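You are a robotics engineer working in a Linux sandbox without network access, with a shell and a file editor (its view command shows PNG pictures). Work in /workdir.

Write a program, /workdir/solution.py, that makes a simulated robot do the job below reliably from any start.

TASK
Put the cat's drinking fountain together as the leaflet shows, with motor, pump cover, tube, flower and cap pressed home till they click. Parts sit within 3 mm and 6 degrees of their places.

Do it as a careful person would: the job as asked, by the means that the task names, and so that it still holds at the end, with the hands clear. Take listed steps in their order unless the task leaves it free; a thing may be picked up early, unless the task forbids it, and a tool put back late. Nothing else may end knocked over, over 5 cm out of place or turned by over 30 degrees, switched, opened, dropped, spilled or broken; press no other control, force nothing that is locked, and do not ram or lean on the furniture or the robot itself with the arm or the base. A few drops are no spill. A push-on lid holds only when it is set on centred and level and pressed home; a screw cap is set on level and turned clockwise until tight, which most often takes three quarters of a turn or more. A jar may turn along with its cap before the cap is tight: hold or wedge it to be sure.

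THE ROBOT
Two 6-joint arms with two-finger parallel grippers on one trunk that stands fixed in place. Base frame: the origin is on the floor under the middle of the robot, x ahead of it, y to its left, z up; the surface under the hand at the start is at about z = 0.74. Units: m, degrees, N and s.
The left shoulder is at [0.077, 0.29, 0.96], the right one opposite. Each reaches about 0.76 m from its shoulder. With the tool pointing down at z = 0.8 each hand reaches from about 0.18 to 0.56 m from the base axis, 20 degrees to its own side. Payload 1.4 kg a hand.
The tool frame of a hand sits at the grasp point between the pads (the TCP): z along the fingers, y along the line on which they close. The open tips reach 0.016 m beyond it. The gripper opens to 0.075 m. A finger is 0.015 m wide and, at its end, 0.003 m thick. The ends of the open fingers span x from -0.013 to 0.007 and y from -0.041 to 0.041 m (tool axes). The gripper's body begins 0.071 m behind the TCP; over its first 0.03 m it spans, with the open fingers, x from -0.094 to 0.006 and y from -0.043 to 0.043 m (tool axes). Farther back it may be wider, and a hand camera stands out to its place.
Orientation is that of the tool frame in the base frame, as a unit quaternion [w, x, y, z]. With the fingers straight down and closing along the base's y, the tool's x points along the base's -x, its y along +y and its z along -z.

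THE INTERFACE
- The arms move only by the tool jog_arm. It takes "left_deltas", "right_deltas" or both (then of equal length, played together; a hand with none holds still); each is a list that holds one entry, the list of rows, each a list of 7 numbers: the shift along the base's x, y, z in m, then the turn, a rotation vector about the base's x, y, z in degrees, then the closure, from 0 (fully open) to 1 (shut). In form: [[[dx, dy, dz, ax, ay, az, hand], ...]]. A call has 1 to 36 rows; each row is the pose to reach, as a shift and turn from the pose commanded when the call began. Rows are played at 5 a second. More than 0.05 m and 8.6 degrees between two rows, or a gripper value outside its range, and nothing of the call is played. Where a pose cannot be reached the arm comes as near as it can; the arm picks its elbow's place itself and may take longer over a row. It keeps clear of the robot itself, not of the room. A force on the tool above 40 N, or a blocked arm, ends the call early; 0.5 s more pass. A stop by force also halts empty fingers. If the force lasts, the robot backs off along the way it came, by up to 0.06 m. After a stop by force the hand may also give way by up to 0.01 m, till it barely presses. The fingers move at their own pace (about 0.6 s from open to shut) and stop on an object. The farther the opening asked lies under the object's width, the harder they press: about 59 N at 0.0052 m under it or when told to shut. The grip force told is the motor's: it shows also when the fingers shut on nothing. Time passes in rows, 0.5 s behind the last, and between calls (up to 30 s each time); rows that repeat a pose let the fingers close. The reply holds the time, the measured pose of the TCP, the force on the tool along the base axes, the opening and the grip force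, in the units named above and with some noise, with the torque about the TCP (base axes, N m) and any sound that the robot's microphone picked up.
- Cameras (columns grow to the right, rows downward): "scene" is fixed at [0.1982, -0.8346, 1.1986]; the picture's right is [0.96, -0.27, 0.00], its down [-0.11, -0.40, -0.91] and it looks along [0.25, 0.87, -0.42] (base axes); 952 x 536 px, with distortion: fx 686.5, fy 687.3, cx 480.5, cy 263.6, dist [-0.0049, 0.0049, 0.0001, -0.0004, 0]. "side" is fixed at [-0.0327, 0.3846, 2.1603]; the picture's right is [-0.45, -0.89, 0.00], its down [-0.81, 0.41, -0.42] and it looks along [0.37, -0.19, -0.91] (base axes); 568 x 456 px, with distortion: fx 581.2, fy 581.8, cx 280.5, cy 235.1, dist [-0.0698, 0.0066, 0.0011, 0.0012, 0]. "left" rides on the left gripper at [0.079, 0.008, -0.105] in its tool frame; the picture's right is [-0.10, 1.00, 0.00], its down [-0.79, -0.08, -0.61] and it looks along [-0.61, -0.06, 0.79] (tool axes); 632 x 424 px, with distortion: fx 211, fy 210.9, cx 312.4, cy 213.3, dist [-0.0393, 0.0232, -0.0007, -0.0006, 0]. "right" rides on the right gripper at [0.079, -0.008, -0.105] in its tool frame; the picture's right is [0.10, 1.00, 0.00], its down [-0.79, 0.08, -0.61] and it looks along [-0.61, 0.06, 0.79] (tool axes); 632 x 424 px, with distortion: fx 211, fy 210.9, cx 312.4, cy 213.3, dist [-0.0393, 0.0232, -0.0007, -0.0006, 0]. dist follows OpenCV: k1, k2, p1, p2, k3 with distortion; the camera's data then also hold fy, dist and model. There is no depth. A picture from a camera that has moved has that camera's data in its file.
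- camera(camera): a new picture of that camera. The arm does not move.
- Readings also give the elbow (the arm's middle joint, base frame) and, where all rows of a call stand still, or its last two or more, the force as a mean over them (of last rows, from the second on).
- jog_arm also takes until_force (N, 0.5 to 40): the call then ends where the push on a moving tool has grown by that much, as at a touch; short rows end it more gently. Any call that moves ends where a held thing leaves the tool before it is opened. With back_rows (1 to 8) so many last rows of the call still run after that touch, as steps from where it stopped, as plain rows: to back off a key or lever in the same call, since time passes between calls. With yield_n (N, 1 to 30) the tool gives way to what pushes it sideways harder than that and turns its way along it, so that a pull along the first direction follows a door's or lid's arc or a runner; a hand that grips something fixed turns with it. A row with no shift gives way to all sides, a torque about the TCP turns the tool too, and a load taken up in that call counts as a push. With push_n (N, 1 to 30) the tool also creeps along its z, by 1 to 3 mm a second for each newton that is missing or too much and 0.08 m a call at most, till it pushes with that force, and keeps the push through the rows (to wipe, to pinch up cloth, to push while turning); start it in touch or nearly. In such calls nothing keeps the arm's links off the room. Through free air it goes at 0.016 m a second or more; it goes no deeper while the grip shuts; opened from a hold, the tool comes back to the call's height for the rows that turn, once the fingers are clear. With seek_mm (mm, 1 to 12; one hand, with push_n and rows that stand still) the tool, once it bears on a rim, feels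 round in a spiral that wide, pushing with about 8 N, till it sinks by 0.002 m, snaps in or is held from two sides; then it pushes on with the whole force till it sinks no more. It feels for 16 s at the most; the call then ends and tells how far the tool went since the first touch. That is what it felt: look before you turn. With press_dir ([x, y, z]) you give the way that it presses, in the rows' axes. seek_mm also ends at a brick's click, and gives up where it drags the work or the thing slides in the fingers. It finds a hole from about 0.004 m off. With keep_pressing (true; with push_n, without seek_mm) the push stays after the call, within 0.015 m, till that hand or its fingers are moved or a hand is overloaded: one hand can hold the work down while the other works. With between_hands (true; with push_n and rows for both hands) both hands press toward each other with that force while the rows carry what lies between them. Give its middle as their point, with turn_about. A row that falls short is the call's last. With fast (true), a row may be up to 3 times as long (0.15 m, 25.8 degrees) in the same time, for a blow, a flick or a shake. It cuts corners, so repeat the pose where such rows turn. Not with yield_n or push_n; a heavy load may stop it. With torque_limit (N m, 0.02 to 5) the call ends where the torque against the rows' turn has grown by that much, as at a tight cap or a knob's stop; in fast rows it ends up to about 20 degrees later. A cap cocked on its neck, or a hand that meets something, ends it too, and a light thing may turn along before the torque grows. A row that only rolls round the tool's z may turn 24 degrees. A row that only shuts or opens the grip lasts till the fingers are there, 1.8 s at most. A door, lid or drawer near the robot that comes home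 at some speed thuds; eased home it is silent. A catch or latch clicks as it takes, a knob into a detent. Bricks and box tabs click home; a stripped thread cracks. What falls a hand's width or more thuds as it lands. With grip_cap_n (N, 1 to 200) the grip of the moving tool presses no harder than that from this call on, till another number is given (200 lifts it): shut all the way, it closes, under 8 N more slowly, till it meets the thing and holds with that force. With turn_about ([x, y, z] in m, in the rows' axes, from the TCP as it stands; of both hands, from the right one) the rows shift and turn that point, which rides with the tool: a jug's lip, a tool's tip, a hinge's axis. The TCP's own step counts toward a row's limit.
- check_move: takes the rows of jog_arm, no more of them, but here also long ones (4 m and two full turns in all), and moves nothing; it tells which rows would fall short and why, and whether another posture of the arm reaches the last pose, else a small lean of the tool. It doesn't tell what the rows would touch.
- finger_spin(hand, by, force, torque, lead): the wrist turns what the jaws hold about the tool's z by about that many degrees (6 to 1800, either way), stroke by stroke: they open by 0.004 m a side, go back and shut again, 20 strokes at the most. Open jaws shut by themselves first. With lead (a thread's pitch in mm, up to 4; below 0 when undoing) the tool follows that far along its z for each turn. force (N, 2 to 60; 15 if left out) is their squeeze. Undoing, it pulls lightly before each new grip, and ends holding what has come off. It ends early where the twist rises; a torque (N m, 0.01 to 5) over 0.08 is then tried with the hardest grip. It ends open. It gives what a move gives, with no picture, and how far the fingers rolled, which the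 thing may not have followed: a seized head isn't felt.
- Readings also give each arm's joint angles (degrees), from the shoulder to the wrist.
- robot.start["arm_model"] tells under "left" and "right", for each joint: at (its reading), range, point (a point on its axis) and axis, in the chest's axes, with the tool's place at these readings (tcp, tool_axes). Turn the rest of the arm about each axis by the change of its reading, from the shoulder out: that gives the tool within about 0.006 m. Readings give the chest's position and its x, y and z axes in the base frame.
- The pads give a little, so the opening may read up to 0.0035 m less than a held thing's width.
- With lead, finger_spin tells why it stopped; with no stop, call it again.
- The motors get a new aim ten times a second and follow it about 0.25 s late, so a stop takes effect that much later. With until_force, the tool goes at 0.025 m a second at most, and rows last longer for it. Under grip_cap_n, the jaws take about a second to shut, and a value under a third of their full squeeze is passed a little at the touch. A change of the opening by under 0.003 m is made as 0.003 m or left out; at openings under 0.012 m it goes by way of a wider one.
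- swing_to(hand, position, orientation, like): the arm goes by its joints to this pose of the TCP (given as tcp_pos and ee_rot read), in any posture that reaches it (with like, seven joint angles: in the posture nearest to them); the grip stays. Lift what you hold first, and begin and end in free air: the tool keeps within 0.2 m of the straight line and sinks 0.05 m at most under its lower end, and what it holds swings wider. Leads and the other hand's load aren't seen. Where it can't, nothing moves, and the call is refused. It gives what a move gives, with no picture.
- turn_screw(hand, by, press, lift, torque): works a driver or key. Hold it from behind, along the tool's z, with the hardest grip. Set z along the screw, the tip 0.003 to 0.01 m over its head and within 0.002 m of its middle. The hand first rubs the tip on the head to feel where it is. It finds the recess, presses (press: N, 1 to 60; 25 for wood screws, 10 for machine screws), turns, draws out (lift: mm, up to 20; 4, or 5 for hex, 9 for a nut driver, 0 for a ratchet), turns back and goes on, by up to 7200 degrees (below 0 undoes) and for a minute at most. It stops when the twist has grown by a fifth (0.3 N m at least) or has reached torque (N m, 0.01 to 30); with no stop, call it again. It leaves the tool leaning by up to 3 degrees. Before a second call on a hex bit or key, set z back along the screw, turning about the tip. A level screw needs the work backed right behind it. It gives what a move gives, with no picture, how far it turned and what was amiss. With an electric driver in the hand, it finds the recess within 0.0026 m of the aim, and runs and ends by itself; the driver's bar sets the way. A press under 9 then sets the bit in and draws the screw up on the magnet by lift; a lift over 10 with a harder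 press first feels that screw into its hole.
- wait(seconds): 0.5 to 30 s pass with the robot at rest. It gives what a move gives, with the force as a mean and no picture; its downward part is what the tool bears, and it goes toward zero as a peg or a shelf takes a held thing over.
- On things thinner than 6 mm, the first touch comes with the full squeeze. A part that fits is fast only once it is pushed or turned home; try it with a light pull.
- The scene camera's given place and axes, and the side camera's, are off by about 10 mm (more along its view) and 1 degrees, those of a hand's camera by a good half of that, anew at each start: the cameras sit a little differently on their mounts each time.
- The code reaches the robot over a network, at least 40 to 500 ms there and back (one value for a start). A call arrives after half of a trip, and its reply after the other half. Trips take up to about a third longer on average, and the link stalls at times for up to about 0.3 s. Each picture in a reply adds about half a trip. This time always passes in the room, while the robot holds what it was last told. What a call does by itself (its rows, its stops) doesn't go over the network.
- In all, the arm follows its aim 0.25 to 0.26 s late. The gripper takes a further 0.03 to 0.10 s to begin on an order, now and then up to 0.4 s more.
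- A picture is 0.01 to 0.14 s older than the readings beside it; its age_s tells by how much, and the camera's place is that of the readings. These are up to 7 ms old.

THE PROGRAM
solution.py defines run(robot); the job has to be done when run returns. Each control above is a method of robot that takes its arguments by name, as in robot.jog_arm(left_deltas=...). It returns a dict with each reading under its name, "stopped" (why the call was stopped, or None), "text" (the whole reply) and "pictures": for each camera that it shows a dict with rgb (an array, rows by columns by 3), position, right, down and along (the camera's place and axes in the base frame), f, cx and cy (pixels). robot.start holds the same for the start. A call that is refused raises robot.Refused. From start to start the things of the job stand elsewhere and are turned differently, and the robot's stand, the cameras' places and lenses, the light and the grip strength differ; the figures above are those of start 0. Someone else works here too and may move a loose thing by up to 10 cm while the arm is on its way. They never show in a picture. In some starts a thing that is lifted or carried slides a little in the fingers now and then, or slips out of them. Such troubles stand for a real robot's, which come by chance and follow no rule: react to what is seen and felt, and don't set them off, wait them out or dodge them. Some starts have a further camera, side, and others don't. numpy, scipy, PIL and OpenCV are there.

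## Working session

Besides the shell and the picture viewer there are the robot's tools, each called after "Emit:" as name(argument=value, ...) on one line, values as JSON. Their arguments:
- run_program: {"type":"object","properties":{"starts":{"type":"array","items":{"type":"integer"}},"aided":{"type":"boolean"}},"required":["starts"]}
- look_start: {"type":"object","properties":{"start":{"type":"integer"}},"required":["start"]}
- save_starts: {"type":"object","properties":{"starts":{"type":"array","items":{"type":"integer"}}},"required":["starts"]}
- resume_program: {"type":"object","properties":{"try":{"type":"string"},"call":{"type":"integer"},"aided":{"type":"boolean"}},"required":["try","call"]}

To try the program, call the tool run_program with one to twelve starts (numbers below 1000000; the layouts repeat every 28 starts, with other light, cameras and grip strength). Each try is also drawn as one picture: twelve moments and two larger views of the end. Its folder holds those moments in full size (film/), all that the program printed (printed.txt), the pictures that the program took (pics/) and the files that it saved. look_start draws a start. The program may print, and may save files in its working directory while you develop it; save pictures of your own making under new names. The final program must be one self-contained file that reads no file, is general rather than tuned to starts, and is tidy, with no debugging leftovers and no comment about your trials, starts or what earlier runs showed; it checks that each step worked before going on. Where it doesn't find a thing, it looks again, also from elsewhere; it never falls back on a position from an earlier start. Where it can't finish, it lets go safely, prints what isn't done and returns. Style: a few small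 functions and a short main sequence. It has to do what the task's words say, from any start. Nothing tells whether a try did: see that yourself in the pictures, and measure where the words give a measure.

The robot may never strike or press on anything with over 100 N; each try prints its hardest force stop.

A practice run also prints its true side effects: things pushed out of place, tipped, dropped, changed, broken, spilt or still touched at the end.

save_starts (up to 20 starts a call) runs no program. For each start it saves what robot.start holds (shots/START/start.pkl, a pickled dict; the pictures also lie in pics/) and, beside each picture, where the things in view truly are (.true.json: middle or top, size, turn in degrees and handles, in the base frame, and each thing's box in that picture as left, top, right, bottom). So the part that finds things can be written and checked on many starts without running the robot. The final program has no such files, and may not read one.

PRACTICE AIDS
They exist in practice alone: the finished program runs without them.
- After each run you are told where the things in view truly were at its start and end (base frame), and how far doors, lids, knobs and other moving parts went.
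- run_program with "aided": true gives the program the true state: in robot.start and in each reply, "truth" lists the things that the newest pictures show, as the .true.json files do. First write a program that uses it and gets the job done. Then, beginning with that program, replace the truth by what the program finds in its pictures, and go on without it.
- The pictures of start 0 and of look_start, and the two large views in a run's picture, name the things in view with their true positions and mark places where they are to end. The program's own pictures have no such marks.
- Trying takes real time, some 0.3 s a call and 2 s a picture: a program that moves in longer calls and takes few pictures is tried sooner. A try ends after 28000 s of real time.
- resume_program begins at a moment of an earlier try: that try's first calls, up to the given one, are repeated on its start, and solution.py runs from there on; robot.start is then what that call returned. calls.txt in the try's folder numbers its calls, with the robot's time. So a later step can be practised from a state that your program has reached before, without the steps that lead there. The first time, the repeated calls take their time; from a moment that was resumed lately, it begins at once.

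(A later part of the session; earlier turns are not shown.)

Emit:
run_program(starts=[17,19,12,2,0,5,7,9], aided=true)

```text
start 17: the program ran to its end; ended at 324 s after 156 calls; force stops 0; side effects: none; picture: runs/015_start17/film.png
truly, at the start (base frame, m): fountain basin middle [0.485, -0.021, 0.775], turned -103.0 degrees; pump rotor middle [0.335, 0.355, 0.754], turned 19.0 degrees; pump sleeve middle [0.368, 0.445, 0.756], turned 7.0 degrees; level float middle [0.38, -0.238, 0.749], turned -53.0 degrees; mineral cartridge middle [0.327, -0.184, 0.761], turned -19.0 degrees; filter holder middle [0.582, 0.345, 0.753], turned -68.0 degrees; carbon filter middle [0.322, -0.055, 0.748], turned -71.0 degrees; carbon filter middle [0.49, -0.193, 0.748], turned -172.0 degrees; carbon filter middle [0.552, -0.238, 0.748], turned 171.0 degrees; carbon filter middle [0.433, 0.192, 0.748], turned -155.0 degrees; drinking dish middle [0.567, -0.362, 0.757], turned -4.0 degrees; pump motor middle [0.347, 0.051, 0.755], turned -104.0 degrees; pump cover middle [0.338, 0.238, 0.757], turned 46.0 degrees; riser tube middle [0.337, 0.138, 0.752], turned 107.0 degrees; flower spout middle [0.365, -0.346, 0.753], turned 123.0 degrees; bubbler cap middle [0.344, -0.129, 0.748], turned -147.0 degrees
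truly, at the end (base frame, m): fountain basin middle [0.487, -0.017, 0.775], turned -101.0 degrees; pump rotor middle [0.335, 0.355, 0.754], turned 19.0 degrees; pump sleeve middle [0.368, 0.445, 0.756], turned 7.0 degrees; level float middle [0.38, -0.238, 0.749], turned -53.0 degrees; mineral cartridge middle [0.327, -0.184, 0.761], turned -19.0 degrees; filter holder middle [0.582, 0.345, 0.753], turned -68.0 degrees; carbon filter middle [0.322, -0.055, 0.748], turned -71.0 degrees; carbon filter middle [0.49, -0.193, 0.748], turned -172.0 degrees; carbon filter middle [0.552, -0.238, 0.748], turned 171.0 degrees; carbon filter middle [0.433, 0.192, 0.748], turned -155.0 degrees; drinking dish middle [0.567, -0.362, 0.757], turned -4.0 degrees; pump motor middle [0.487, -0.017, 0.763], turned -99.0 degrees; pump cover middle [0.338, 0.238, 0.757], turned 46.0 degrees; riser tube middle [0.337, 0.138, 0.752], turned 107.0 degrees; flower spout middle [0.365, -0.346, 0.753], turned 123.0 degrees; bubbler cap middle [0.344, -0.129, 0.748], turned -147.0 degrees
Trying again: the left hand met something
Trying again: the left hand met something
Trying again: the left hand met something
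Trying again: the left hand met something
Trying again: the left hand met something
Trying again: the left hand met something
Trying again: the left hand met something
Trying again: the left hand met something
Trying again: the left hand met something
Trying again: the left hand met something
Trying again: the left hand met something
Trying again: the left hand met something
fountain.Trouble: too many tries
calls 156 real 245 cpu 19

start 19: the program ran to its end; ended at 2382 s after 1456 calls; force stops 0; side effects: none; picture: runs/015_start19/film.png
truly, at the start (base frame, m): fountain basin middle [0.445, 0.089, 0.775], turned -4.0 degrees; pump rotor middle [0.371, 0.234, 0.754], turned -170.0 degrees; pump sleeve middle [0.438, 0.402, 0.756], turned -19.0 degrees; level float middle [0.424, -0.116, 0.749], turned 100.0 degrees; mineral cartridge middle [0.414, -0.032, 0.761], turned -8.0 degrees; filter holder middle [0.582, 0.445, 0.753], turned -80.0 degrees; carbon filter middle [0.287, 0.078, 0.748], turned 94.0 degrees; carbon filter middle [0.554, -0.127, 0.748], turned -6.0 degrees; carbon filter middle [0.534, -0.041, 0.748], turned 85.0 degrees; carbon filter middle [0.31, -0.049, 0.748], turned 37.0 degrees; drinking dish middle [0.618, -0.317, 0.757], turned 148.0 degrees; pump motor middle [0.434, 0.244, 0.755], turned -6.0 degrees; pump cover middle [0.529, 0.218, 0.757], turned 18.0 degrees; riser tube middle [0.382, 0.503, 0.752], turned -115.0 degrees; flower spout middle [0.417, -0.323, 0.753], turned 77.0 degrees; bubbler cap middle [0.361, -0.201, 0.748], turned 173.0 degrees
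truly, at the end (base frame, m): fountain basin middle [0.446, 0.089, 0.775], turned -4.0 degrees; pump rotor middle [0.446, 0.089, 0.775], turned 86.0 degrees; pump sleeve middle [0.446, 0.089, 0.771], turned -96.0 degrees; level float middle [0.396, 0.093, 0.757], turned 140.0 degrees; mineral cartridge middle [0.496, 0.085, 0.769], turned 77.0 degrees; filter holder middle [0.446, 0.09, 0.813], turned -94.0 degrees; carbon filter middle [0.405, 0.054, 0.811], turned 19.0 degrees; carbon filter middle [0.482, 0.05, 0.811], turned 94.0 degrees; carbon filter middle [0.41, 0.13, 0.811], turned 48.0 degrees; drinking dish middle [0.45, 0.008, 0.82], turned 143.0 degrees; pump motor middle [0.446, 0.089, 0.763], turned -24.0 degrees; pump cover middle [0.446, 0.09, 0.791], turned -44.0 degrees; riser tube middle [0.446, 0.091, 0.834], turned 40.0 degrees; flower spout middle [0.347, -0.051, 0.753], turned -140.0 degrees; bubbler cap middle [0.361, -0.201, 0.748], turned 173.0 degrees; fountain leaflet middle [0.713, 0.076, 0.88], turned -90.0 degrees
Trying again: the rotor does not go home
Trying again: the pump cover is not where it was
Trying again: the dish does not go home
Trying again: the flower does not go home
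Trying again: the flower is not where it was
Trying again: the flower is not where it was
Trying again: the flower is not where it was
Trying again: the flower is not where it was
Trying again: the flower is not where it was
Trying again: the flower is not where it was
Trying again: the flower is not where it was
Trying again: the flower does not go home
Trying again: the flower does not go home
Trying again: the flower has been moved
Trying again: the flower does not go home
fountain.Trouble: too many tries
calls 1456 real 2228 cpu 98

start 12: the program ran to its end; ended at 431 s after 261 calls; force stops 0; side effects: fountain riser is still touched; picture: runs/015_start12/film.png
truly, at the start (base frame, m): fountain basin middle [0.397, 0.048, 0.775], turned -79.0 degrees; pump rotor middle [0.449, 0.496, 0.754], turned -90.0 degrees; pump sleeve middle [0.249, 0.098, 0.756], turned -136.0 degrees; level float middle [0.527, 0.111, 0.749], turned -162.0 degrees; mineral cartridge middle [0.267, -0.354, 0.761], turned -42.0 degrees; filter holder middle [0.451, 0.317, 0.753], turned -90.0 degrees; carbon filter middle [0.393, -0.095, 0.748], turned -80.0 degrees; carbon filter middle [0.281, -0.084, 0.748], turned 177.0 degrees; carbon filter middle [0.491, -0.098, 0.748], turned -85.0 degrees; carbon filter middle [0.479, 0.193, 0.748], turned -79.0 degrees; drinking dish middle [0.433, -0.227, 0.757], turned -87.0 degrees; pump motor middle [0.398, 0.186, 0.755], turned 95.0 degrees; pump cover middle [0.311, 0.204, 0.757], turned 132.0 degrees; riser tube middle [0.305, 0.34, 0.752], turned -122.0 degrees; flower spout middle [0.384, -0.403, 0.753], turned 122.0 degrees; bubbler cap middle [0.64, -0.223, 0.748], turned -168.0 degrees
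truly, at the end (base frame, m): fountain basin middle [0.397, 0.048, 0.775], turned -79.0 degrees; pump rotor middle [0.397, 0.048, 0.775], turned -155.0 degrees; pump sleeve middle [0.397, 0.048, 0.771], turned -125.0 degrees; level float middle [0.527, 0.111, 0.749], turned -162.0 degrees; mineral cartridge middle [0.267, -0.354, 0.761], turned -42.0 degrees; filter holder middle [0.494, 0.363, 0.753], turned -91.0 degrees; carbon filter middle [0.393, -0.095, 0.748], turned -80.0 degrees; carbon filter middle [0.281, -0.084, 0.748], turned 177.0 degrees; carbon filter middle [0.491, -0.098, 0.748], turned -85.0 degrees; carbon filter middle [0.479, 0.193, 0.748], turned -79.0 degrees; drinking dish middle [0.433, -0.227, 0.757], turned -87.0 degrees; pump motor middle [0.397, 0.048, 0.763], turned 1.0 degrees; pump cover middle [0.397, 0.048, 0.789], turned 98.0 degrees; riser tube middle [0.175, -0.058, 0.925], turned 73.0 degrees; flower spout middle [0.384, -0.403, 0.753], turned 122.0 degrees; bubbler cap middle [0.64, -0.223, 0.748], turned -168.0 degrees
Refused: row 1 steps farther than a row can; nothing moved
calls 261 real 368 cpu 29

start 2: the program ran to its end; ended at 1870 s after 1077 calls; force stops 0; side effects: none; picture: runs/015_start2/film.png
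truly, at the start (base frame, m): fountain basin middle [0.558, -0.034, 0.775], turned -94.0 degrees; pump rotor middle [0.375, 0.11, 0.754], turned -36.0 degrees; pump sleeve middle [0.506, 0.117, 0.756], turned -50.0 degrees; level float middle [0.389, 0.052, 0.749], turned 39.0 degrees; mineral cartridge middle [0.391, -0.053, 0.761], turned -22.0 degrees; filter holder middle [0.638, 0.303, 0.753], turned 89.0 degrees; carbon filter middle [0.457, -0.16, 0.748], turned 100.0 degrees; carbon filter middle [0.583, -0.17, 0.748], turned -171.0 degrees; carbon filter middle [0.499, -0.277, 0.748], turned -88.0 degrees; carbon filter middle [0.612, 0.106, 0.748], turned -46.0 degrees; drinking dish middle [0.591, -0.422, 0.757], turned 0.0 degrees; pump motor middle [0.387, -0.12, 0.755], turned -157.0 degrees; pump cover middle [0.415, 0.21, 0.757], turned 131.0 degrees; riser tube middle [0.454, 0.294, 0.752], turned -157.0 degrees; flower spout middle [0.422, -0.349, 0.753], turned 59.0 degrees; bubbler cap middle [0.366, -0.21, 0.748], turned 119.0 degrees
truly, at the end (base frame, m): fountain basin middle [0.468, -0.021, 0.775], turned -97.0 degrees; pump rotor middle [0.468, -0.021, 0.775], turned -51.0 degrees; pump sleeve middle [0.469, -0.021, 0.771], turned -26.0 degrees; level float middle [0.474, 0.028, 0.757], turned -174.0 degrees; mineral cartridge middle [0.463, -0.07, 0.769], turned 42.0 degrees; filter holder middle [0.469, -0.021, 0.813], turned 83.0 degrees; carbon filter middle [0.437, 0.021, 0.811], turned 139.0 degrees; carbon filter middle [0.426, -0.054, 0.811], turned -149.0 degrees; carbon filter middle [0.504, -0.063, 0.811], turned -34.0 degrees; carbon filter middle [0.512, 0.012, 0.811], turned -84.0 degrees; drinking dish middle [0.47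, -0.02, 0.83], turned 83.0 degrees; pump motor middle [0.468, -0.021, 0.763], turned -148.0 degrees; pump cover middle [0.468, -0.021, 0.79], turned 81.0 degrees; riser tube middle [0.468, -0.021, 0.833], turned -127.0 degrees; flower spout middle [0.468, -0.021, 0.872], turned 115.0 degrees; bubbler cap middle [0.468, -0.021, 0.885], turned 158.0 degrees
Trying again: the rotor lies badly in the fingers
Trying again: the left hand met something
Trying again: the left hand met something
calls 1077 real 1680 cpu 62

start 0: the program ran to its end; ended at 1671 s after 1046 calls; force stops 0; side effects: none; picture: runs/015_start0/film.png
truly, at the start (base frame, m): fountain basin middle [0.52, 0.05, 0.775], turned -90.0 degrees; pump rotor middle [0.636, 0.119, 0.754], turned 79.0 degrees; pump sleeve middle [0.489, 0.197, 0.756], turned -97.0 degrees; level float middle [0.482, -0.12, 0.749], turned -40.0 degrees; mineral cartridge middle [0.341, -0.027, 0.761], turned 1.0 degrees; filter holder middle [0.574, 0.446, 0.753], turned -144.0 degrees; carbon filter middle [0.435, -0.208, 0.748], turned 116.0 degrees; carbon filter middle [0.553, -0.124, 0.748], turned -37.0 degrees; carbon filter middle [0.626, -0.1, 0.748], turned -101.0 degrees; carbon filter middle [0.564, 0.198, 0.748], turned -6.0 degrees; drinking dish middle [0.588, -0.277, 0.757], turned -87.0 degrees; pump motor middle [0.37, 0.048, 0.755], turned -117.0 degrees; pump cover middle [0.408, 0.2, 0.757], turned 132.0 degrees; riser tube middle [0.406, 0.377, 0.752], turned 44.0 degrees; flower spout middle [0.447, -0.331, 0.753], turned -103.0 degrees; bubbler cap middle [0.37, -0.353, 0.748], turned -128.0 degrees
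truly, at the end (base frame, m): fountain basin middle [0.505, 0.039, 0.775], turned -87.0 degrees; pump rotor middle [0.505, 0.039, 0.775], turned 62.0 degrees; pump sleeve middle [0.505, 0.038, 0.771], turned -128.0 degrees; level float middle [0.503, 0.088, 0.757], turned -68.0 degrees; mineral cartridge middle [0.507, -0.01, 0.77], turned 48.0 degrees; filter holder middle [0.506, 0.04, 0.813], turned -177.0 degrees; carbon filter middle [0.467, 0.077, 0.811], turned 149.0 degrees; carbon filter middle [0.471, 0.0, 0.811], turned -5.0 degrees; carbon filter middle [0.547, 0.004, 0.811], turned -69.0 degrees; carbon filter middle [0.543, 0.08, 0.811], turned -33.0 degrees; drinking dish middle [0.505, 0.04, 0.83], turned -87.0 degrees; pump motor middle [0.505, 0.039, 0.763], turned -145.0 degrees; pump cover middle [0.505, 0.039, 0.79], turned 130.0 degrees; riser tube middle [0.505, 0.039, 0.834], turned -20.0 degrees; flower spout middle [0.505, 0.04, 0.872], turned -61.0 degrees; bubbler cap middle [0.506, 0.04, 0.885], turned -62.0 degrees
Trying again: the rotor lies badly in the fingers
Trying again: the cartridge lies badly in the fingers
Trying again: the flower does not go home
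calls 1046 real 1584 cpu 60

start 5: the program ran to its end; ended at 251 s after 110 calls; force stops 0; side effects: none; picture: runs/015_start5/film.png
truly, at the start (base frame, m): fountain basin middle [0.517, 0.021, 0.775], turned -98.0 degrees; pump rotor middle [0.37, 0.472, 0.754], turned 122.0 degrees; pump sleeve middle [0.391, 0.178, 0.756], turned 96.0 degrees; level float middle [0.6, 0.162, 0.749], turned 53.0 degrees; mineral cartridge middle [0.39, -0.031, 0.761], turned -62.0 degrees; filter holder middle [0.55, 0.353, 0.753], turned -97.0 degrees; carbon filter middle [0.488, 0.161, 0.748], turned -41.0 degrees; carbon filter middle [0.413, -0.299, 0.748], turned 120.0 degrees; carbon filter middle [0.577, -0.113, 0.748], turned 124.0 degrees; carbon filter middle [0.373, 0.029, 0.748], turned -103.0 degrees; drinking dish middle [0.545, -0.24, 0.757], turned -90.0 degrees; pump motor middle [0.344, 0.106, 0.755], turned -173.0 degrees; pump cover middle [0.41, 0.396, 0.757], turned 27.0 degrees; riser tube middle [0.395, 0.254, 0.752], turned 58.0 degrees; flower spout middle [0.379, -0.124, 0.753], turned -123.0 degrees; bubbler cap middle [0.506, -0.113, 0.748], turned 171.0 degrees
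truly, at the end (base frame, m): fountain basin middle [0.548, 0.004, 0.775], turned -99.0 degrees; pump rotor middle [0.37, 0.472, 0.754], turned 122.0 degrees; pump sleeve middle [0.391, 0.178, 0.756], turned 96.0 degrees; level float middle [0.6, 0.162, 0.749], turned 53.0 degrees; mineral cartridge middle [0.429, -0.191, 0.761], turned -47.0 degrees; filter holder middle [0.55, 0.353, 0.753], turned -97.0 degrees; carbon filter middle [0.488, 0.161, 0.748], turned -41.0 degrees; carbon filter middle [0.413, -0.299, 0.748], turned 120.0 degrees; carbon filter middle [0.577, -0.113, 0.748], turned 124.0 degrees; carbon filter middle [0.373, 0.029, 0.748], turned -103.0 degrees; drinking dish middle [0.545, -0.24, 0.757], turned -90.0 degrees; pump motor middle [0.344, 0.106, 0.755], turned -173.0 degrees; pump cover middle [0.41, 0.396, 0.757], turned 27.0 degrees; riser tube middle [0.395, 0.254, 0.752], turned 58.0 degrees; flower spout middle [0.379, -0.124, 0.753], turned -123.0 degrees; bubbler cap middle [0.506, -0.113, 0.748], turned 171.0 degrees
Trying again: the basin is not where it was
Trying again: the basin is not where it was
Trying again: the basin is not where it was
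Trying again: the basin is not where it was
Trying again: the basin is not where it was
Trying again: the basin is not where it was
Trying again: the basin is not where it was
Trying again: the basin is not where it was
Trying again: the basin is not where it was
Trying again: the basin is not where it was
Trying again: the basin is not where it was
Trying again: the basin is not where it was
fountain.Trouble: too many tries
calls 110 real 201 cpu 39

start 7: the program ran to its end; ended at 488 s after 311 calls; force stops 0; side effects: fountain riser is still touched; picture: runs/015_start7/film.png
truly, at the start (base frame, m): fountain basin middle [0.539, 0.021, 0.775], turned -86.0 degrees; pump rotor middle [0.381, 0.366, 0.754], turned -100.0 degrees; pump sleeve middle [0.395, 0.299, 0.756], turned 122.0 degrees; level float middle [0.399, 0.193, 0.749], turned -80.0 degrees; mineral cartridge middle [0.525, -0.152, 0.761], turned -118.0 degrees; filter holder middle [0.599, 0.382, 0.753], turned 175.0 degrees; carbon filter middle [0.38, 0.035, 0.748], turned -123.0 degrees; carbon filter middle [0.392, -0.416, 0.748], turned -78.0 degrees; carbon filter middle [0.387, -0.111, 0.748], turned -76.0 degrees; carbon filter middle [0.597, 0.237, 0.748], turned -169.0 degrees; drinking dish middle [0.537, -0.403, 0.757], turned -159.0 degrees; pump motor middle [0.426, 0.141, 0.755], turned -91.0 degrees; pump cover middle [0.462, 0.431, 0.757], turned 33.0 degrees; riser tube middle [0.484, 0.171, 0.752], turned -82.0 degrees; flower spout middle [0.364, -0.252, 0.753], turned -137.0 degrees; bubbler cap middle [0.498, -0.205, 0.748], turned 61.0 degrees
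truly, at the end (base frame, m): fountain basin middle [0.496, 0.017, 0.775], turned -90.0 degrees; pump rotor middle [0.496, 0.018, 0.775], turned -135.0 degrees; pump sleeve middle [0.495, 0.017, 0.771], turned 62.0 degrees; level float middle [0.399, 0.193, 0.749], turned -80.0 degrees; mineral cartridge middle [0.525, -0.152, 0.761], turned -118.0 degrees; filter holder middle [0.599, 0.382, 0.753], turned 175.0 degrees; carbon filter middle [0.484, -0.552, 0.748], turned 161.0 degrees; carbon filter middle [0.392, -0.416, 0.748], turned -78.0 degrees; carbon filter middle [0.387, -0.111, 0.748], turned -76.0 degrees; carbon filter middle [0.597, 0.237, 0.748], turned -169.0 degrees; drinking dish middle [0.537, -0.403, 0.757], turned -159.0 degrees; pump motor middle [0.496, 0.017, 0.763], turned -61.0 degrees; pump cover middle [0.496, 0.017, 0.789], turned 2.0 degrees; riser tube middle [0.176, -0.048, 0.927], turned 38.0 degrees; flower spout middle [0.364, -0.252, 0.753], turned -137.0 degrees; bubbler cap middle [0.498, -0.205, 0.748], turned 61.0 degrees
Refused: row 1 steps farther than a row can; nothing moved
calls 311 real 416 cpu 28

start 9: the program ran to its end; ended at 541 s after 381 calls; force stops 0; side effects: fountain riser is still touched; picture: runs/015_start9/film.png
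truly, at the start (base frame, m): fountain basin middle [0.553, 0.016, 0.775], turned -94.0 degrees; pump rotor middle [0.401, 0.221, 0.754], turned -15.0 degrees; pump sleeve middle [0.404, 0.345, 0.756], turned 90.0 degrees; level float middle [0.558, -0.299, 0.749], turned -119.0 degrees; mineral cartridge middle [0.484, -0.273, 0.761], turned -107.0 degrees; filter holder middle [0.545, 0.29, 0.753], turned -90.0 degrees; carbon filter middle [0.604, -0.211, 0.748], turned -173.0 degrees; carbon filter middle [0.546, -0.133, 0.748], turned -43.0 degrees; carbon filter middle [0.406, 0.01, 0.748], turned -145.0 degrees; carbon filter middle [0.571, 0.16, 0.748], turned -108.0 degrees; drinking dish middle [0.702, -0.363, 0.757], turned 177.0 degrees; pump motor middle [0.389, 0.125, 0.755], turned 88.0 degrees; pump cover middle [0.399, 0.453, 0.757], turned 19.0 degrees; riser tube middle [0.557, 0.425, 0.752], turned -1.0 degrees; flower spout middle [0.453, -0.373, 0.753], turned -178.0 degrees; bubbler cap middle [0.462, -0.132, 0.748], turned 115.0 degrees
truly, at the end (base frame, m): fountain basin middle [0.5, -0.003, 0.775], turned -90.0 degrees; pump rotor middle [0.501, -0.003, 0.775], turned -30.0 degrees; pump sleeve middle [0.501, -0.003, 0.771], turned 1.0 degrees; level float middle [0.558, -0.299, 0.749], turned -119.0 degrees; mineral cartridge middle [0.484, -0.273, 0.761], turned -107.0 degrees; filter holder middle [0.545, 0.29, 0.753], turned -90.0 degrees; carbon filter middle [0.604, -0.211, 0.748], turned -173.0 degrees; carbon filter middle [0.546, -0.133, 0.748], turned -43.0 degrees; carbon filter middle [0.43, -0.495, 0.748], turned 110.0 degrees; carbon filter middle [0.571, 0.16, 0.748], turned -108.0 degrees; drinking dish middle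 [0.702, -0.363, 0.757], turned 177.0 degrees; pump motor middle [0.5, -0.003, 0.763], turned 89.0 degrees; pump cover middle [0.5, -0.003, 0.789], turned -56.0 degrees; riser tube middle [0.154, -0.08, 0.931], turned 57.0 degrees; flower spout middle [0.453, -0.373, 0.753], turned -178.0 degrees; bubbler cap middle [0.462, -0.132, 0.748], turned 115.0 degrees
Refused: row 1 steps farther than a row can; nothing moved
calls 381 real 489 cpu 30
```

View /workdir/runs/015_start0/film.png

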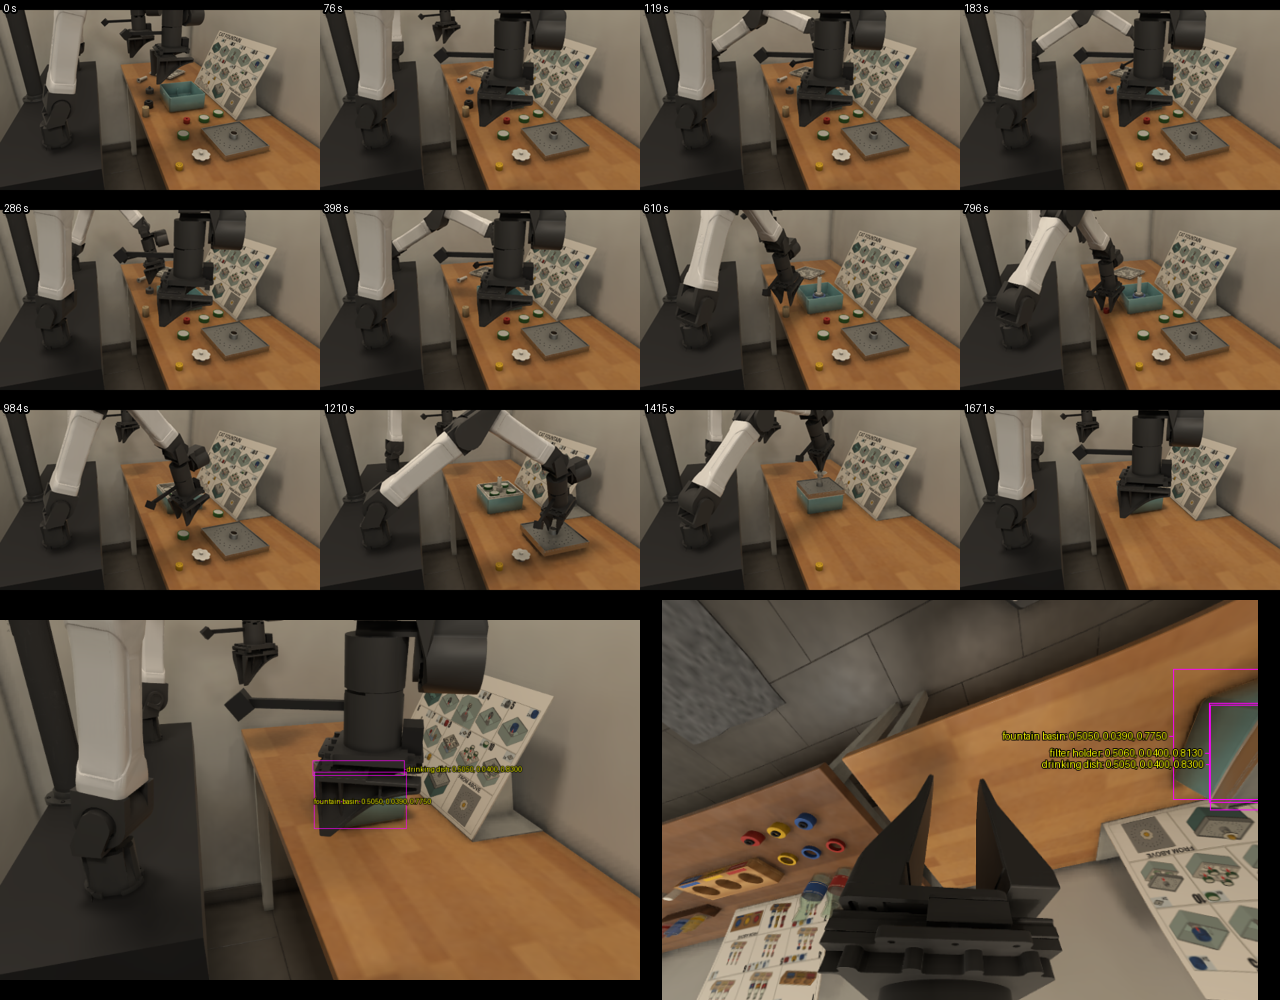

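```bash
cd /workdir/dev; cat > p <<'E'
#!/bin/bash
awk -v a=$2 -v b=$3 '{n=substr($1,2)+0; if(n>=a&&n<=b)print}' /workdir/runs/$1/trace.txt | sed 's/  */ /g;s/\[ /[/g;s/ \]/]/g'|cut -c1-${4:-170}
E
chmod +x p; for s in 0 2; do grep -h seated ../runs/015_start$s/trace.txt | sed 's/  */ /g' | tail -7; done; ./p 015_start17 95 116
```

```text
#585 seated filter off [ 1. -0.1 0.4] ([0.802, 0.819], 0, -4.0) -87.0
#629 seated filter off [0.9 1.1 0.3] ([0.802, 0.819], 0, 149.0) -87.0
#675 seated filter off [0.7 0.3 0.5] ([0.802, 0.819], 0, -33.0) -87.0
#725 seated filter off [1. 1. 0.5] ([0.802, 0.819], 0, -69.0) -87.0
#826 seated dish off [ 0.7 -1.3 2.3] ([0.813, 0.848], 0, -87.0) -87.0
#970 seated flower off [-0.5 -1.5 3.4] ([0.859, 0.886], 0, -58.0) -87.0
#1045 seated cap off [0.5 0.6 3. ] ([0.877, 0.893], 0, -62.0) -87.0
#767 seated filter off [0.8 0.4 0.1] ([0.802, 0.819], 0, -148.0) -97.0
#799 seated filter off [1.4 1. 0.3] ([0.802, 0.819], 0, 139.0) -97.0
#833 seated filter off [1.5 1. 0.4] ([0.802, 0.819], 0, -34.0) -97.0
#877 seated filter off [ 2.5 -1.2 0.7] ([0.802, 0.819], 0, -84.0) -97.0
#982 seated dish off [-0.1 0.9 5.3] ([0.813, 0.853], 2, 83.0) -97.0
#1046 seated flower off [ 0. -0.1 2.4] ([0.857, 0.884], 0, 114.0) -97.0
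#1076 seated cap off [-0.3 -0.4 3. ] ([0.877, 0.893], 0, 158.0) -97.0
#95 jog r sink [484.2 -16.4 774.2] lag [-0.6 -0.1 4.] F 7.6 w 39.1 relerr [1.1 -1.2 1.9] foot 7.1/9 tilt 0.5/2
#96 jog r sink [484.2 -16.9 773.6] lag [-0.6 -0.6 5.9] F 9.7 w 39.1 relerr [1.1 -0.7 2.5] foot 6.5/8 tilt 0.6/1
#97 jog r sink [484.1 -16.9 772.7] lag [-0.8 -0.6 7.5] F 10.9 w 39.1 relerr [1.2 -0.7 3.4] foot 5.6/8 tilt 0.5/1
#98 jog r sink [484.1 -17.3 772.4] lag [-0.7 -1. 9.7] F 14.3 w 39.1 relerr [1.2 -0.3 3.7] foot 5.3/8 tilt 0.5/1
#99 jog r sink [484. -16.9 772.1] lag [-0.8 -0.6 11.9] F 15.8 w 39.1 relerr [1.3 -0.7 4.] foot 5.0/8 tilt 0.5/1
#100 jog r sink [483. -16.4 770.6] lag [-1.8 -0. 13.] F 18.6 w 39.2 relerr [2.4 -1.2 4.5] foot 3.5/8 tilt 0.5/0 heard: snap
#101 jog r unload [483.7 -16.3 772.3] lag [-1.2 0. 6.3] F 8.2 w 39.2 relerr [1.7 -1.3 2.8] foot 5.2/8 tilt 0.5/0
#102 jog r unload [484. -16.7 773.3] lag [-0.9 -0.4 3.5] F 4.6 w 39.2 relerr [1.4 -0.9 1.8] foot 6.2/8 tilt 0.4/0
#103 jog r unload [484.1 -16.3 773.5] lag [-0.8 -0. 1.6] F 2.1 w 39.2 relerr [1.3 -1.3 1.6] foot 6.4/8 tilt 0.4/0
#103 RELEASE right 50
#104 jog r set_fingers [484.4 -16.8 772.7] lag [-0.5 -0.5 0.9] F 0.7 w 50.3 relerr [1. -0.8 2.3] foot 5.6/8 tilt 0.5/0
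#105 jog r release [484.5 -18.6 799.8] lag [0.1 -1.8 -3.] F -0.8 w 50.3 
#106 look r corr [-0.2 -0.3 0.3 -0. -0.1 0.] basi 512/67
#106 seated motor off [0.1 0.1 -0.3] ([0.748, 0.778], 0, -99.0) -101.0
#106 NEXT_MOVE rotor[334.2 360.6 754.5] None
#106 plan left lean 20 r 277 joints [-13. 13. 143. 3. 91. 8.] to [0. 0. 20.5] True
#106 PICK left rotor[334.2 360.6 754.5] [-3.8 0. 37.1]
#107 jog r travel [304.3 -415.1 970.1] lag [-0.4 -0.9 0.] F -0.7 w 50.3 
#108 jog l travel [321.9 373.1 809.2] lag [-8.6 13.9 -2.8] F -0.6 w 23.9 
#109 jog l set_fingers [321.8 373.2 809.1] lag [-8.7 14. -2.9] F -0.2 w 38.9 
#110 look l corr [1.2 0.2 1.5 -0.2 0. 0.1] basi 31/99 roto 105/69
#111 jog l steer [332. 357. 802.8] lag [-8.6 13.9 -2.3] F 0.7 w 38.9 
#111 TROUBLE Trouble the left hand met something
#111 NEXT_MOVE rotor[335.4 358.3 754.5] None
#111 plan left lean 20 r 278 joints [-14. 14. 142. 5. 80. -21.] to [0. 0. 20.5] True
#111 PICK left rotor[335.4 358.3 754.5] [-3.3 1.9 37.1]
#112 jog l travel [325.1 372.1 810.4] lag [-6.6 13.3 -1.7] F 0.0 w 38.9 
#113 jog l set_fingers [325.2 372.1 810.4] lag [-6.5 13.3 -1.7] F 0.1 w 38.9 
#114 look l corr [0.1 0.9 -0.3 0. -0. 0.4] basi 290/65 hold 447/59
#115 jog l steer [331.1 358.4 801.4] lag [-7.5 13.4 -2.4] F 0.3 w 38.9 
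#115 TROUBLE Trouble the left hand met something
#115 NEXT_MOVE rotor[335.8 357.5 754.5] None
#115 plan left lean 20 r 279 joints [-10. 14. 141. 8. 101. 40.] to [0. 0. 20.5] True
#115 PICK left rotor[335.8 357.5 754.5] [-3.3 -1.9 37.1]
#116 jog l travel [326.3 368.1 810.3] lag [-7. 13.6 -1.7] F 0.2 w 38.9 
```

```bash
cd /workdir/dev; ./p 015_start17 20 108 130| grep "jog l" | tail -22
```

```text
#28 jog l travel [485.7 58.5 837.9] lag [-1. -0.1 1.2] F 0.1 w 75.0 
#29 jog l set_fingers [486.7 58.4 837.9] lag [-0. -0.2 1.2] F -0.1 w 29.5 
#31 jog l steer [484.8 59.8 830.3] lag [-1.1 0.1 -0.4] F 0.0 w 29.5 
#33 jog l steer [485.8 59.7 808.] lag [-1.3 0.5 0.7] F 0.9 w 29.5 
#35 jog l set_fingers [486.8 60.1 808.3] lag [-0.7 0.7 0.1] F 1.2 w 4.9 
#36 jog l slide_basin [484.6 67.6 809.4] lag [7.1 -11.8 1.7] F 2.0 w 4.9 
#37 jog l set_fingers [484.9 65.5 809.9] lag [0. 0. 0.] F 0.1 w 23.9 left hand out of reach, approached as far as the arm can: row
#38 jog l slide_basin [477. 78. 841.1] lag [-7.9 12.6 -3.9] F -0.7 w 23.9 
#40 jog l travel [297.3 427. 967.1] lag [-7.4 13. -2.9] F -0.5 w 23.9 
#108 jog l travel [321.9 373.1 809.2] lag [-8.6 13.9 -2.8] F -0.6 w 23.9 
```

```bash
cd /workdir/dev; for s in 12 7; do grep '^#' ../runs/015_start$s/trace.txt | grep -v "look\|steer" | tail -7 | sed 's/  */ /g' | cut -c1-330; done;  ./p 015_start5 55 70 200
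```

```text
#253 follow filter holder [449.1 317. 753.3] -> [449.1 317. 753.3] true off [44.9 46. -0.3]
#256 follow filter holder [449.1 317. 753.3] -> [449.1 317. 753.3] true off [44.9 46. -0.3]
#257 jog r set_fingers [286.1 318. 756.9] lag [-0.1 1.1 0.1] F 0.3 w 17.0 
#258 jog r pick [286.4 318.4 775.3] lag [ 0.3 0.4 -1.7] F -1.3 w 17.0 relerr [-1.4 -1.3 -0.2] foot 32.4/13 tilt 93.9/94
#259 follow filter holder [449.1 317. 753.3] -> [449.1 317. 753.3] true off [44.9 46. -0.3]
#259 PUT_DOWN right [ 260. -220. 740.]
#261 jog r travel [165.4 -66.3 951.6] lag [0. 0. 0.] F -1.1 w 17.0 relerr [-2.6 4.6 1.7] foot 150.1/142 tilt 27.0/29 right hand out of reach, approached as far as the arm can: row 28 (row 28: joint 4 at its end (1 is at the shoulder); short by 0.019 m and 3.0 degrees
#291 jog l travel [303.9 413.1 969.6] lag [-0.8 -1. -0.4] F -0.9 w 33.6 
#293 jog r travel [343.6 115.3 827.6] lag [-0.5 -0.2 0.4] F -0.0 w 23.8 
#294 jog r set_fingers [344.1 115.5 827.6] lag [0. 0. 0.4] F 0.2 w 33.9 
#307 jog r set_fingers [341.7 114.6 757.9] lag [-0.6 -1. -0.9] F -0.2 w 16.8 
#308 jog r pick [340.9 114.2 776.9] lag [-0.8 -0.4 -0.9] F -1.5 w 16.8 relerr [ 1.7 7.9 -1.3] foot 34.0/12 tilt 94.3/94
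#309 PUT_DOWN right [ 344. -164. 740.]
#311 jog r travel [182.8 -69.7 953.1] lag [0. 0. 0.] F -0.9 w 16.8 relerr [ 3.9 11.6 -4. ] foot 166.3/148 tilt 49.6/50 right hand out of reach, approached as far as the arm can: row 18 (row 18: joint 4 at its end (1 is at the shoulder); short by 0.004 m and 3.0 degrees
#55 jog l set_fingers [493.8 101.3 834.5] lag [-0.1 -0.1 -2.4] F 0.1 w 30.2 
#56 follow basin [515.4 20.3 774.9] -> [515.4 20.3 774.9] true off [32.6 -16.3 0.1]
#56 look l corr [-1.7 0.7 -0.1 0.3 -0.4 0.] trid 7/57 dish 481/67
#57 jog l steer [494. 100.8 834.3] lag [-0.1 -0.7 -0.] F 0.5 w 30.2 
#58 follow basin [515.4 20.3 774.9] -> [515.4 20.3 774.9] true off [32.6 -16.3 0.1]
#58 look l corr [0.3 0.5 0.3 0.1 -0.3 0.] dish 466/67
#58 TROUBLE Lost the basin is not where it was
#58 SEARCH 
#58 SLIDE_BASIN [-20. 20. 0.]
#59 jog l travel [494. 101.4 836.] lag [0.1 0. -0.9] F 0.1 w 30.2 
#60 jog l set_fingers [494. 101.4 836.] lag [0.1 0. -0.9] F 0.1 w 30.2 
#61 follow basin [515.4 20.3 774.9] -> [515.4 20.3 774.9] true off [32.6 -16.3 0.1]
#61 look l corr [-0.1 0.1 0. 0.1 -0.1 -0.] dish 477/68
#62 follow basin [515.4 20.3 774.9] -> [515.4 20.3 774.9] true off [32.6 -16.3 0.1]
#62 look l corr [-0. 0.1 -0.1 0.1 -0.1 -0.] trid 7/70 dish 482/69
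#62 TROUBLE Lost the basin is not where it was
#62 SEARCH 
#62 SLIDE_BASIN [-20. 20. 0.]
#63 jog l travel [493.6 101.1 835.8] lag [-0.3 -0.2 -1.1] F -0.2 w 30.2 
#64 jog l set_fingers [493.6 100.7 836.] lag [-0.3 -0.6 -0.9] F -0.3 w 30.2 
#65 follow basin [515.4 20.3 774.9] -> [515.4 20.3 774.9] true off [32.6 -16.3 0.1]
#65 look l corr [0.4 0.6 -0.3 0. -0.1 0.1] 
#66 follow basin [515.4 20.3 774.9] -> [515.4 20.3 774.9] true off [32.6 -16.3 0.1]
#66 look l corr [0.1 -0.1 0. 0. -0.1 0.] 
#66 TROUBLE Lost the basin is not where it was
#66 SEARCH 
#66 SLIDE_BASIN [-20. 20. 0.]
#67 jog l travel [494.5 101.5 836.6] lag [0.6 0.1 -0.4] F -0.3 w 30.2 
#68 jog l set_fingers [494.6 101.5 836.7] lag [0.7 0.1 -0.3] F -0.3 w 30.2 
#69 follow basin [515.4 20.3 774.9] -> [515.4 20.3 774.9] true off [32.6 -16.3 0.1]
#69 look l corr [-0.2 -0.3 -0.1 0. -0.1 0.] 
#70 jog l steer [494. 101.3 833.3] lag [0.8 -0. 1.1] F -0.0 w 30.2 
```

```bash
cd /workdir/dev; for s in 0 2; do grep -B7 "lies badly" ../runs/015_start$s/trace.txt | grep -v "steer\|NEXT"| sed 's/  */ /g' | cut -c1-170;  done; grep -n "TROUBLE\|seated\|LET_GO" ../runs/015_start19/trace.txt | sed 's/  */ /g' | cut -c1-120 | head -24
```

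```text
#85 look l corr [ 0. -0.8 0.1 0.1 0.3 -0.1] basi 76/100 dish 105/53
#87 look l corr [ 0.2 -0.1 -0.5 0.1 0.3 -0.1] basi 76/83 roto 112/67
#88 jog l set_fingers [627.4 120.8 775.3] lag [-0.9 0.1 0. ] F 0.9 w 22.0 
#89 jog l pick [627.2 120.8 792.6] lag [-0.3 0. -2.7] F -1.0 w 22.0 relerr [-3.8 -0.7 0.8] foot 16.3/16 tilt 0.2/0
#90 look l corr [ 0.2 0.3 -0.7 -0.1 0.1 0.1] held 0.60 relerr [-4.3 -0.5 0.2] foot 16.8/17 tilt 0.9/0 basi 80/98
#90 INSERT left [ 0. 0. 20.5]
#90 TROUBLE Trouble the rotor lies badly in the fingers
--
#339 look r corr [-0.4 -0.1 -0.1 -0.2 -0.2 -0.1] basi 272/92 filt 142/66
#341 look r corr [ 0.2 -0.6 0.1 -0. -0.3 -0. ] basi 203/90 trid 97/63
#342 jog r set_fingers [333.9 -30. 789. ] lag [0.1 0.3 0.2] F 0.2 w 27.0 
#343 jog r pick [333.2 -30.6 808.4] lag [-0.6 -0.5 -0.6] F -1.5 w 27.0 relerr [-1.7 0.7 -0.3] foot 19.3/19 tilt 0.1/0
#344 look r corr [-0.4 -0.5 -0.1 -0.2 -0.1 -0.1] held 0.78 relerr [-0.9 1.5 -1.4] foot 20.5/19 tilt 0.6/0 basi 220/94
#344 INSERT right [50. 0. 8.]
#344 TROUBLE Trouble the cartridge lies badly in the fingers
#164 look r corr [ 0.4 -0.4 0.1 -0. 0.4 -0. ] basi 302/74
#166 look r corr [-0.2 -0.2 -0.5 -0.1 0.1 -0. ] basi 218/68
#167 jog r set_fingers [369.1 110.8 775.9] lag [-0.2 -0.1 0.1] F -0.0 w 21.9 
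#168 jog r pick [369.4 110.9 794.8] lag [ 0.2 0.1 -1.1] F -0.7 w 21.9 relerr [-0.2 -0.4 -0.1] foot 18.3/19 tilt 0.3/1
#169 look r corr [-0.5 0.1 -0.5 -0.2 0.2 0. ] held 0.54 relerr [-0.3 -1.3 0.4] foot 18.8/19 tilt 0.8/1 basi 318/70 tube 15/60
#169 INSERT right [ 0. 0. 20.5]
#169 TROUBLE Trouble the rotor lies badly in the fingers
83:#71 seated motor off [-0.1 0.1 -0.3] ([0.748, 0.778], 0, -24.0) -4.0
170:#145 TROUBLE Trouble the rotor does not go home
171:#145 LET_GO left
240:#204 seated rotor off [ 1. -0. -0.2] ([0.76, 0.789], 0, 85.0) -4.0
250:#209 TROUBLE Lost the pump cover is not where it was
293:#243 seated pump cover off [ 0.2 -0. -0.2] ([0.772, 0.806], 0, -44.0) -4.0
335:#277 seated sleeve off [-0. 0. -0.1] ([0.755, 0.787], 0, -98.0) -4.0
416:#342 seated tube off [ 0.3 -0.4 -0.2] ([0.794, 0.87], 0, 40.0) -4.0
472:#390 seated cartridge off [ 1.1 -1.1 0.7] ([0.748, 0.791], 0, 77.0) -4.0
532:#442 seated float off [ 0.9 0.4 -0.3] ([0.748, 0.766], 0, 140.0) -4.0
582:#485 seated filter holder off [ 0.9 -1.2 0.5] ([0.799, 0.826], 0, -94.0) -4.0
639:#534 seated filter off [ 0.6 -1.1 0.2] ([0.802, 0.819], 0, 18.0) -4.0
682:#571 seated filter off [ 0. -0.8 0.4] ([0.802, 0.819], 0, 47.0) -4.0
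728:#609 seated filter off [ 2. -0.3 0.3] ([0.802, 0.819], 0, 94.0) -4.0
771:#646 seated filter off [ 0.3 -1.2 0.5] ([0.802, 0.819], 0, -165.0) -4.0
899:#761 TROUBLE Trouble the dish does not go home
900:#761 LET_GO right
1074:#921 seated dish off [ -5. -63.8 9.3] ([0.773, 0.9], 33, 160.0) -4.0
1158:#980 TROUBLE Trouble the flower does not go home
1159:#980 LET_GO right
1204:#1009 TROUBLE Lost the flower is not where it was
1231:#1022 TROUBLE Lost the flower is not where it was
1272:#1045 TROUBLE Lost the flower is not where it was
1298:#1058 TROUBLE Lost the flower is not where it was
```

```bash
cd /workdir/dev; ./p 015_start19 85 145 150 | grep -v "steer\|unload" | sed 's/ lag \[[^]]*\]//;s/corr \[[^]]*\]//' | head -44; echo; ./p 015_start19 672 720 150 | grep -v "steer\|unload"| sed 's/corr \[[^]]*\]//'
```

```text
#87 look l  held 0.75 relerr [-2.4 2.3 1.8] foot 80.9/82 tilt 0.7/1 basi 637/67
#89 look l  held 0.69 relerr [-2.5 2.5 1.9] foot 81.9/84 tilt 0.9/1 basi 638/68
#95 look l  held 0.70 relerr [-2.6 2.8 3.1] foot 40.8/43 tilt 1.3/1 basi 532/69
#100 look l  held 0.73 relerr [-3. 2.9 2.9] foot 41.0/43 tilt 1.2/3 basi 533/64
#103 look l  held 0.80 relerr [-2.5 3.3 2.8] foot 42.1/44 tilt 0.8/3 basi 539/65
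#109 look l  held 0.74 relerr [-2.6 2.9 3.5] foot 41.5/44 tilt 1.0/4 basi 533/66
#109 SINK left 760.5 16
#110 jog l sink [438.3 90.8 813.5] F 0.6 w 21.7 relerr [-2.4 3.6 3.6] foot 35.3/38 tilt 1.2/4
#111 jog l sink [437.9 91.3 811.6] F 14.5 w 21.7 relerr [-2. 3.1 5.5] foot 33.4/38 tilt 1.2/4
#112 LINE_UP left [0. -0. 20.5]
#113 jog l travel [438. 91.5 836.] F -0.7 w 21.7 relerr [-3. 2.9 3.2] foot 57.8/59 tilt 1.1/4
#114 look l  held 0.74 relerr [-3.2 3.2 3.5] foot 57.5/59 tilt 1.5/4 basi 575/67 filt 35/69
#116 look l  held 0.72 relerr [-4.1 3.5 3.6] foot 82.5/85 tilt 1.0/3 basi 634/71 filt 6/50
#119 look l  held 0.77 relerr [-3.3 3.6 3.1] foot 41.9/44 tilt 0.8/3 basi 534/66
#119 SINK left 760.5 16
#120 jog l sink [438.4 91.8 813.6] F 2.8 w 21.7 relerr [-3.5 3.1 3.8] foot 35.3/38 tilt 1.0/3
#121 jog l sink [437.8 91.9 811.9] F 15.5 w 21.7 relerr [-2.9 3. 5.5] foot 33.6/38 tilt 1.0/3
#122 LINE_UP left [0. -0. 20.5]
#123 jog l travel [437.5 91.8 837.6] F -0.5 w 21.7 relerr [-3.8 3.1 2.8] foot 59.3/61 tilt 1.2/3
#124 look l  held 0.78 relerr [-3.8 3.1 3.] foot 59.1/61 tilt 1.4/3 basi 582/69 filt 35/63
#126 look l  held 0.76 relerr [-3.6 3.4 3.] foot 81.1/83 tilt 1.5/3 basi 631/71
#129 look l  held 0.71 relerr [-2.9 3.8 3.3] foot 41.9/44 tilt 0.8/3 basi 533/69
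#129 SINK left 760.5 16
#130 jog l sink [438.8 91.3 813.4] F 1.9 w 21.7 relerr [-3.2 4. 4.1] foot 35.0/38 tilt 1.0/3
#131 jog l sink [438.6 91.6 811.8] F 14.0 w 21.7 relerr [-2.9 3.7 5.8] foot 33.4/38 tilt 0.9/3
#132 LINE_UP left [0. -0. 20.5]
#133 jog l travel [437.5 91.9 835.8] F -0.7 w 21.7 relerr [-2.9 4.4 2.7] foot 57.4/59 tilt 1.2/3
#134 look l  held 0.77 relerr [-3.4 3.9 3.] foot 57.2/59 tilt 1.7/3 basi 576/69
#136 look l  held 0.75 relerr [-4.2 3.1 3.7] foot 82.5/84 tilt 1.5/3 basi 634/70
#139 look l  held 0.78 relerr [-2.9 3.4 4.] foot 42.2/44 tilt 0.6/3 basi 538/68
#142 look l  held 0.79 relerr [-3.6 3.4 3.1] foot 42.1/44 tilt 0.9/3 basi 540/66 filt 36/69
#142 SINK left 760.5 16
#143 jog l sink [437.9 91.6 815.6] F 0.8 w 21.7 relerr [-3.2 3.7 4.] foot 37.2/40 tilt 0.9/4
#144 jog l sink [437.7 92.3 812.2] F 11.4 w 21.7 relerr [-3.1 3. 5.4] foot 33.8/38 tilt 0.9/4
#145 TROUBLE Trouble the rotor does not go home
#145 LET_GO left

#677 look r  held 0.61 relerr [-1. -1.7 -2.8] foot 128.8/124 tilt 0.3/1 basi 27/100
#677 SINK right 810.0 16
#678 jog r sink [441.1 86.4 899.3] lag [-1.7 -2.2 -2.3] F -1.6 w 26.7 relerr [-1.5 -1.2 -2.9] foot 121.9/118 tilt 0.2/1
#679 jog r sink [441.2 86.3 891.8] lag [-1.6 -2.3 -2.8] F -1.0 w 26.7 relerr [-1.6 -1.1 -2.4] foot 114.4/110 tilt 0.3/1
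#680 jog r sink [441.9 86.9 886.3] lag [-0.9 -1.7 -1.3] F -1.1 w 26.7 relerr [-1.3 -0.8 -2.9] foot 108.9/105 tilt 0.1/1
#681 jog r sink [441.1 86.9 879.2] lag [-1.7 -1.7 -1.4] F -1.1 w 26.7 relerr [-0.5 -1.7 -2.8] foot 101.8/98 tilt 0.2/1
#682 jog r sink [441.8 87.1 872.9] lag [-1. -1.5 -0.7] F -0.8 w 26.7 relerr [-1.1 -0.9 -2.5] foot 95.5/91 tilt 0.2/1
#683 jog r sink [441.5 87. 865.9] lag [-1.3 -1.6 -0.7] F -1.2 w 26.7 relerr [-0.9 -1.8 -2.5] foot 88.5/85 tilt 0.1/1
#684 jog r sink [441.5 86.4 858.1] lag [-1.3 -2.2 -1.5] F -0.7 w 26.7 relerr [-0.8 -1.2 -2.7] foot 80.7/76 tilt 0.2/1
#685 jog r sink [441.2 87.4 853.5] lag [-1.6 -1.2 -0.7] F 1.7 w 26.7 relerr [-0.6 -1.3 -2.1] foot 76.2/73 tilt 0.1/0
#686 jog r sink [440.7 88. 852.4] lag [-2.1 -0.6 1.3] F 3.4 w 26.7 relerr [-0.1 -2. -2.] foot 75.1/73 tilt 0.2/0
#687 jog r sink [440.8 87.7 852.1] lag [-2. -0.9 3.5] F 7.8 w 26.7 relerr [-0.2 -1.7 -1.7] foot 74.8/73 tilt 0.3/0
#688 jog r sink [441.2 87.7 851.5] lag [-1.6 -0.9 5.4] F 7.6 w 26.7 relerr [-0.6 -1.7 -1.1] foot 74.2/73 tilt 0.3/0
#689 jog r sink [441.3 88. 851.1] lag [-1.5 -0.6 7.6] F 10.6 w 26.7 relerr [0.2 -2.1 -0.8] foot 73.8/73 tilt 0.6/0
#690 jog r sink [441.3 87.8 850.4] lag [-1.5 -0.8 9.4] F 13.8 w 26.7 relerr [0.2 -1.9 -0.1] foot 73.1/73 tilt 0.6/0
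#691 jog r sink [441.6 87.3 849.7] lag [-1.2 -1.3 11.2] F 17.0 w 26.7 relerr [-0.1 -1.4 0.6] foot 72.4/73 tilt 0.6/0
#693 LINE_UP right [0. -0. 70.]
#694 jog r travel [439.7 84.4 925.4] lag [-1. -2.2 -2.9] F -2.2 w 26.7 relerr [-1.9 -1.1 -2.] foot 148.1/142 tilt 0.7/2
#695 look r  held 0.60 relerr [-1.6 -1. -1.8] foot 147.9/142 tilt 1.3/2 
#698 look r  held 0.61 relerr [-0.7 -0.4 -2.3] foot 137.4/134 tilt 0.4/1 basi 40/72
#701 look r  held 0.62 relerr [-0.5 -0.9 -2.3] foot 137.3/134 tilt 0.1/0 basi 25/100
#707 look r  held 0.61 relerr [-1.2 -1.1 -1.7] foot 128.8/125 tilt 0.3/1 basi 27/100
#707 SINK right 810.0 16
#708 jog r sink [439.5 86.6 897.5] lag [-2.4 -3.3 -3.8] F -1.4 w 26.7 relerr [-0.7 -2.4 -2.8] foot 119.9/115 tilt 0.5/1
#709 jog r sink [440.8 87. 891.1] lag [-1.1 -2.9 -3.1] F -1.2 w 26.7 relerr [-1.1 -1.9 -2.5] foot 113.6/109 tilt 0.3/1
#710 jog r sink [440.9 87.1 884.8] lag [-1. -2.8 -2.5] F -1.0 w 26.7 relerr [-1.2 -0.9 -2.1] foot 107.2/103 tilt 0.4/1
#711 jog r sink [440.8 87.1 877.8] lag [-1.1 -2.8 -2.4] F -1.5 w 26.7 relerr [-1.1 -0.9 -2.2] foot 100.3/96 tilt 0.4/1
#712 jog r sink [440.6 87.1 871.9] lag [-1.3 -2.8 -1.3] F -1.0 w 26.7 relerr [-0.9 -2. -2.3] foot 94.4/90 tilt 0.3/1
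#713 jog r sink [440.5 87.5 864.7] lag [-1.4 -2.4 -1.5] F -1.2 w 26.7 relerr [-0.8 -1.4 -2.1] foot 87.2/83 tilt 0.3/1
#714 jog r sink [440.9 87.8 858.9] lag [-1. -2.1 -0.3] F -0.5 w 26.7 relerr [-0.2 -1.7 -2.3] foot 81.3/77 tilt 0.2/1
#715 jog r sink [441.1 88. 854.3] lag [-0.8 -2. 0.7] F 0.3 w 26.7 relerr [-0.5 -1.9 -1.7] foot 76.7/73 tilt 0.3/1
#716 jog r sink [441. 88.9 852.4] lag [-0.9 -1.1 2.3] F 2.7 w 26.7 relerr [-0.3 -2. -1.8] foot 74.9/73 tilt 0.2/0
#717 jog r sink [441. 88.8 851.9] lag [-0.9 -1.2 4.3] F 7.8 w 26.7 relerr [-0.4 -2. -1.3] foot 74.4/73 tilt 0.5/0
#718 LINE_UP right [0. -0. 70.]
#719 jog r travel [439.2 83.8 924.9] lag [-1.6 -2.7 -3.6] F -1.5 w 26.7 relerr [-1.2 -1.5 -2.2] foot 147.3/141 tilt 1.0/2
#720 look r  held 0.59 relerr [-1.1 -1.5 -2.3] foot 147.3/141 tilt 1.3/2 
```

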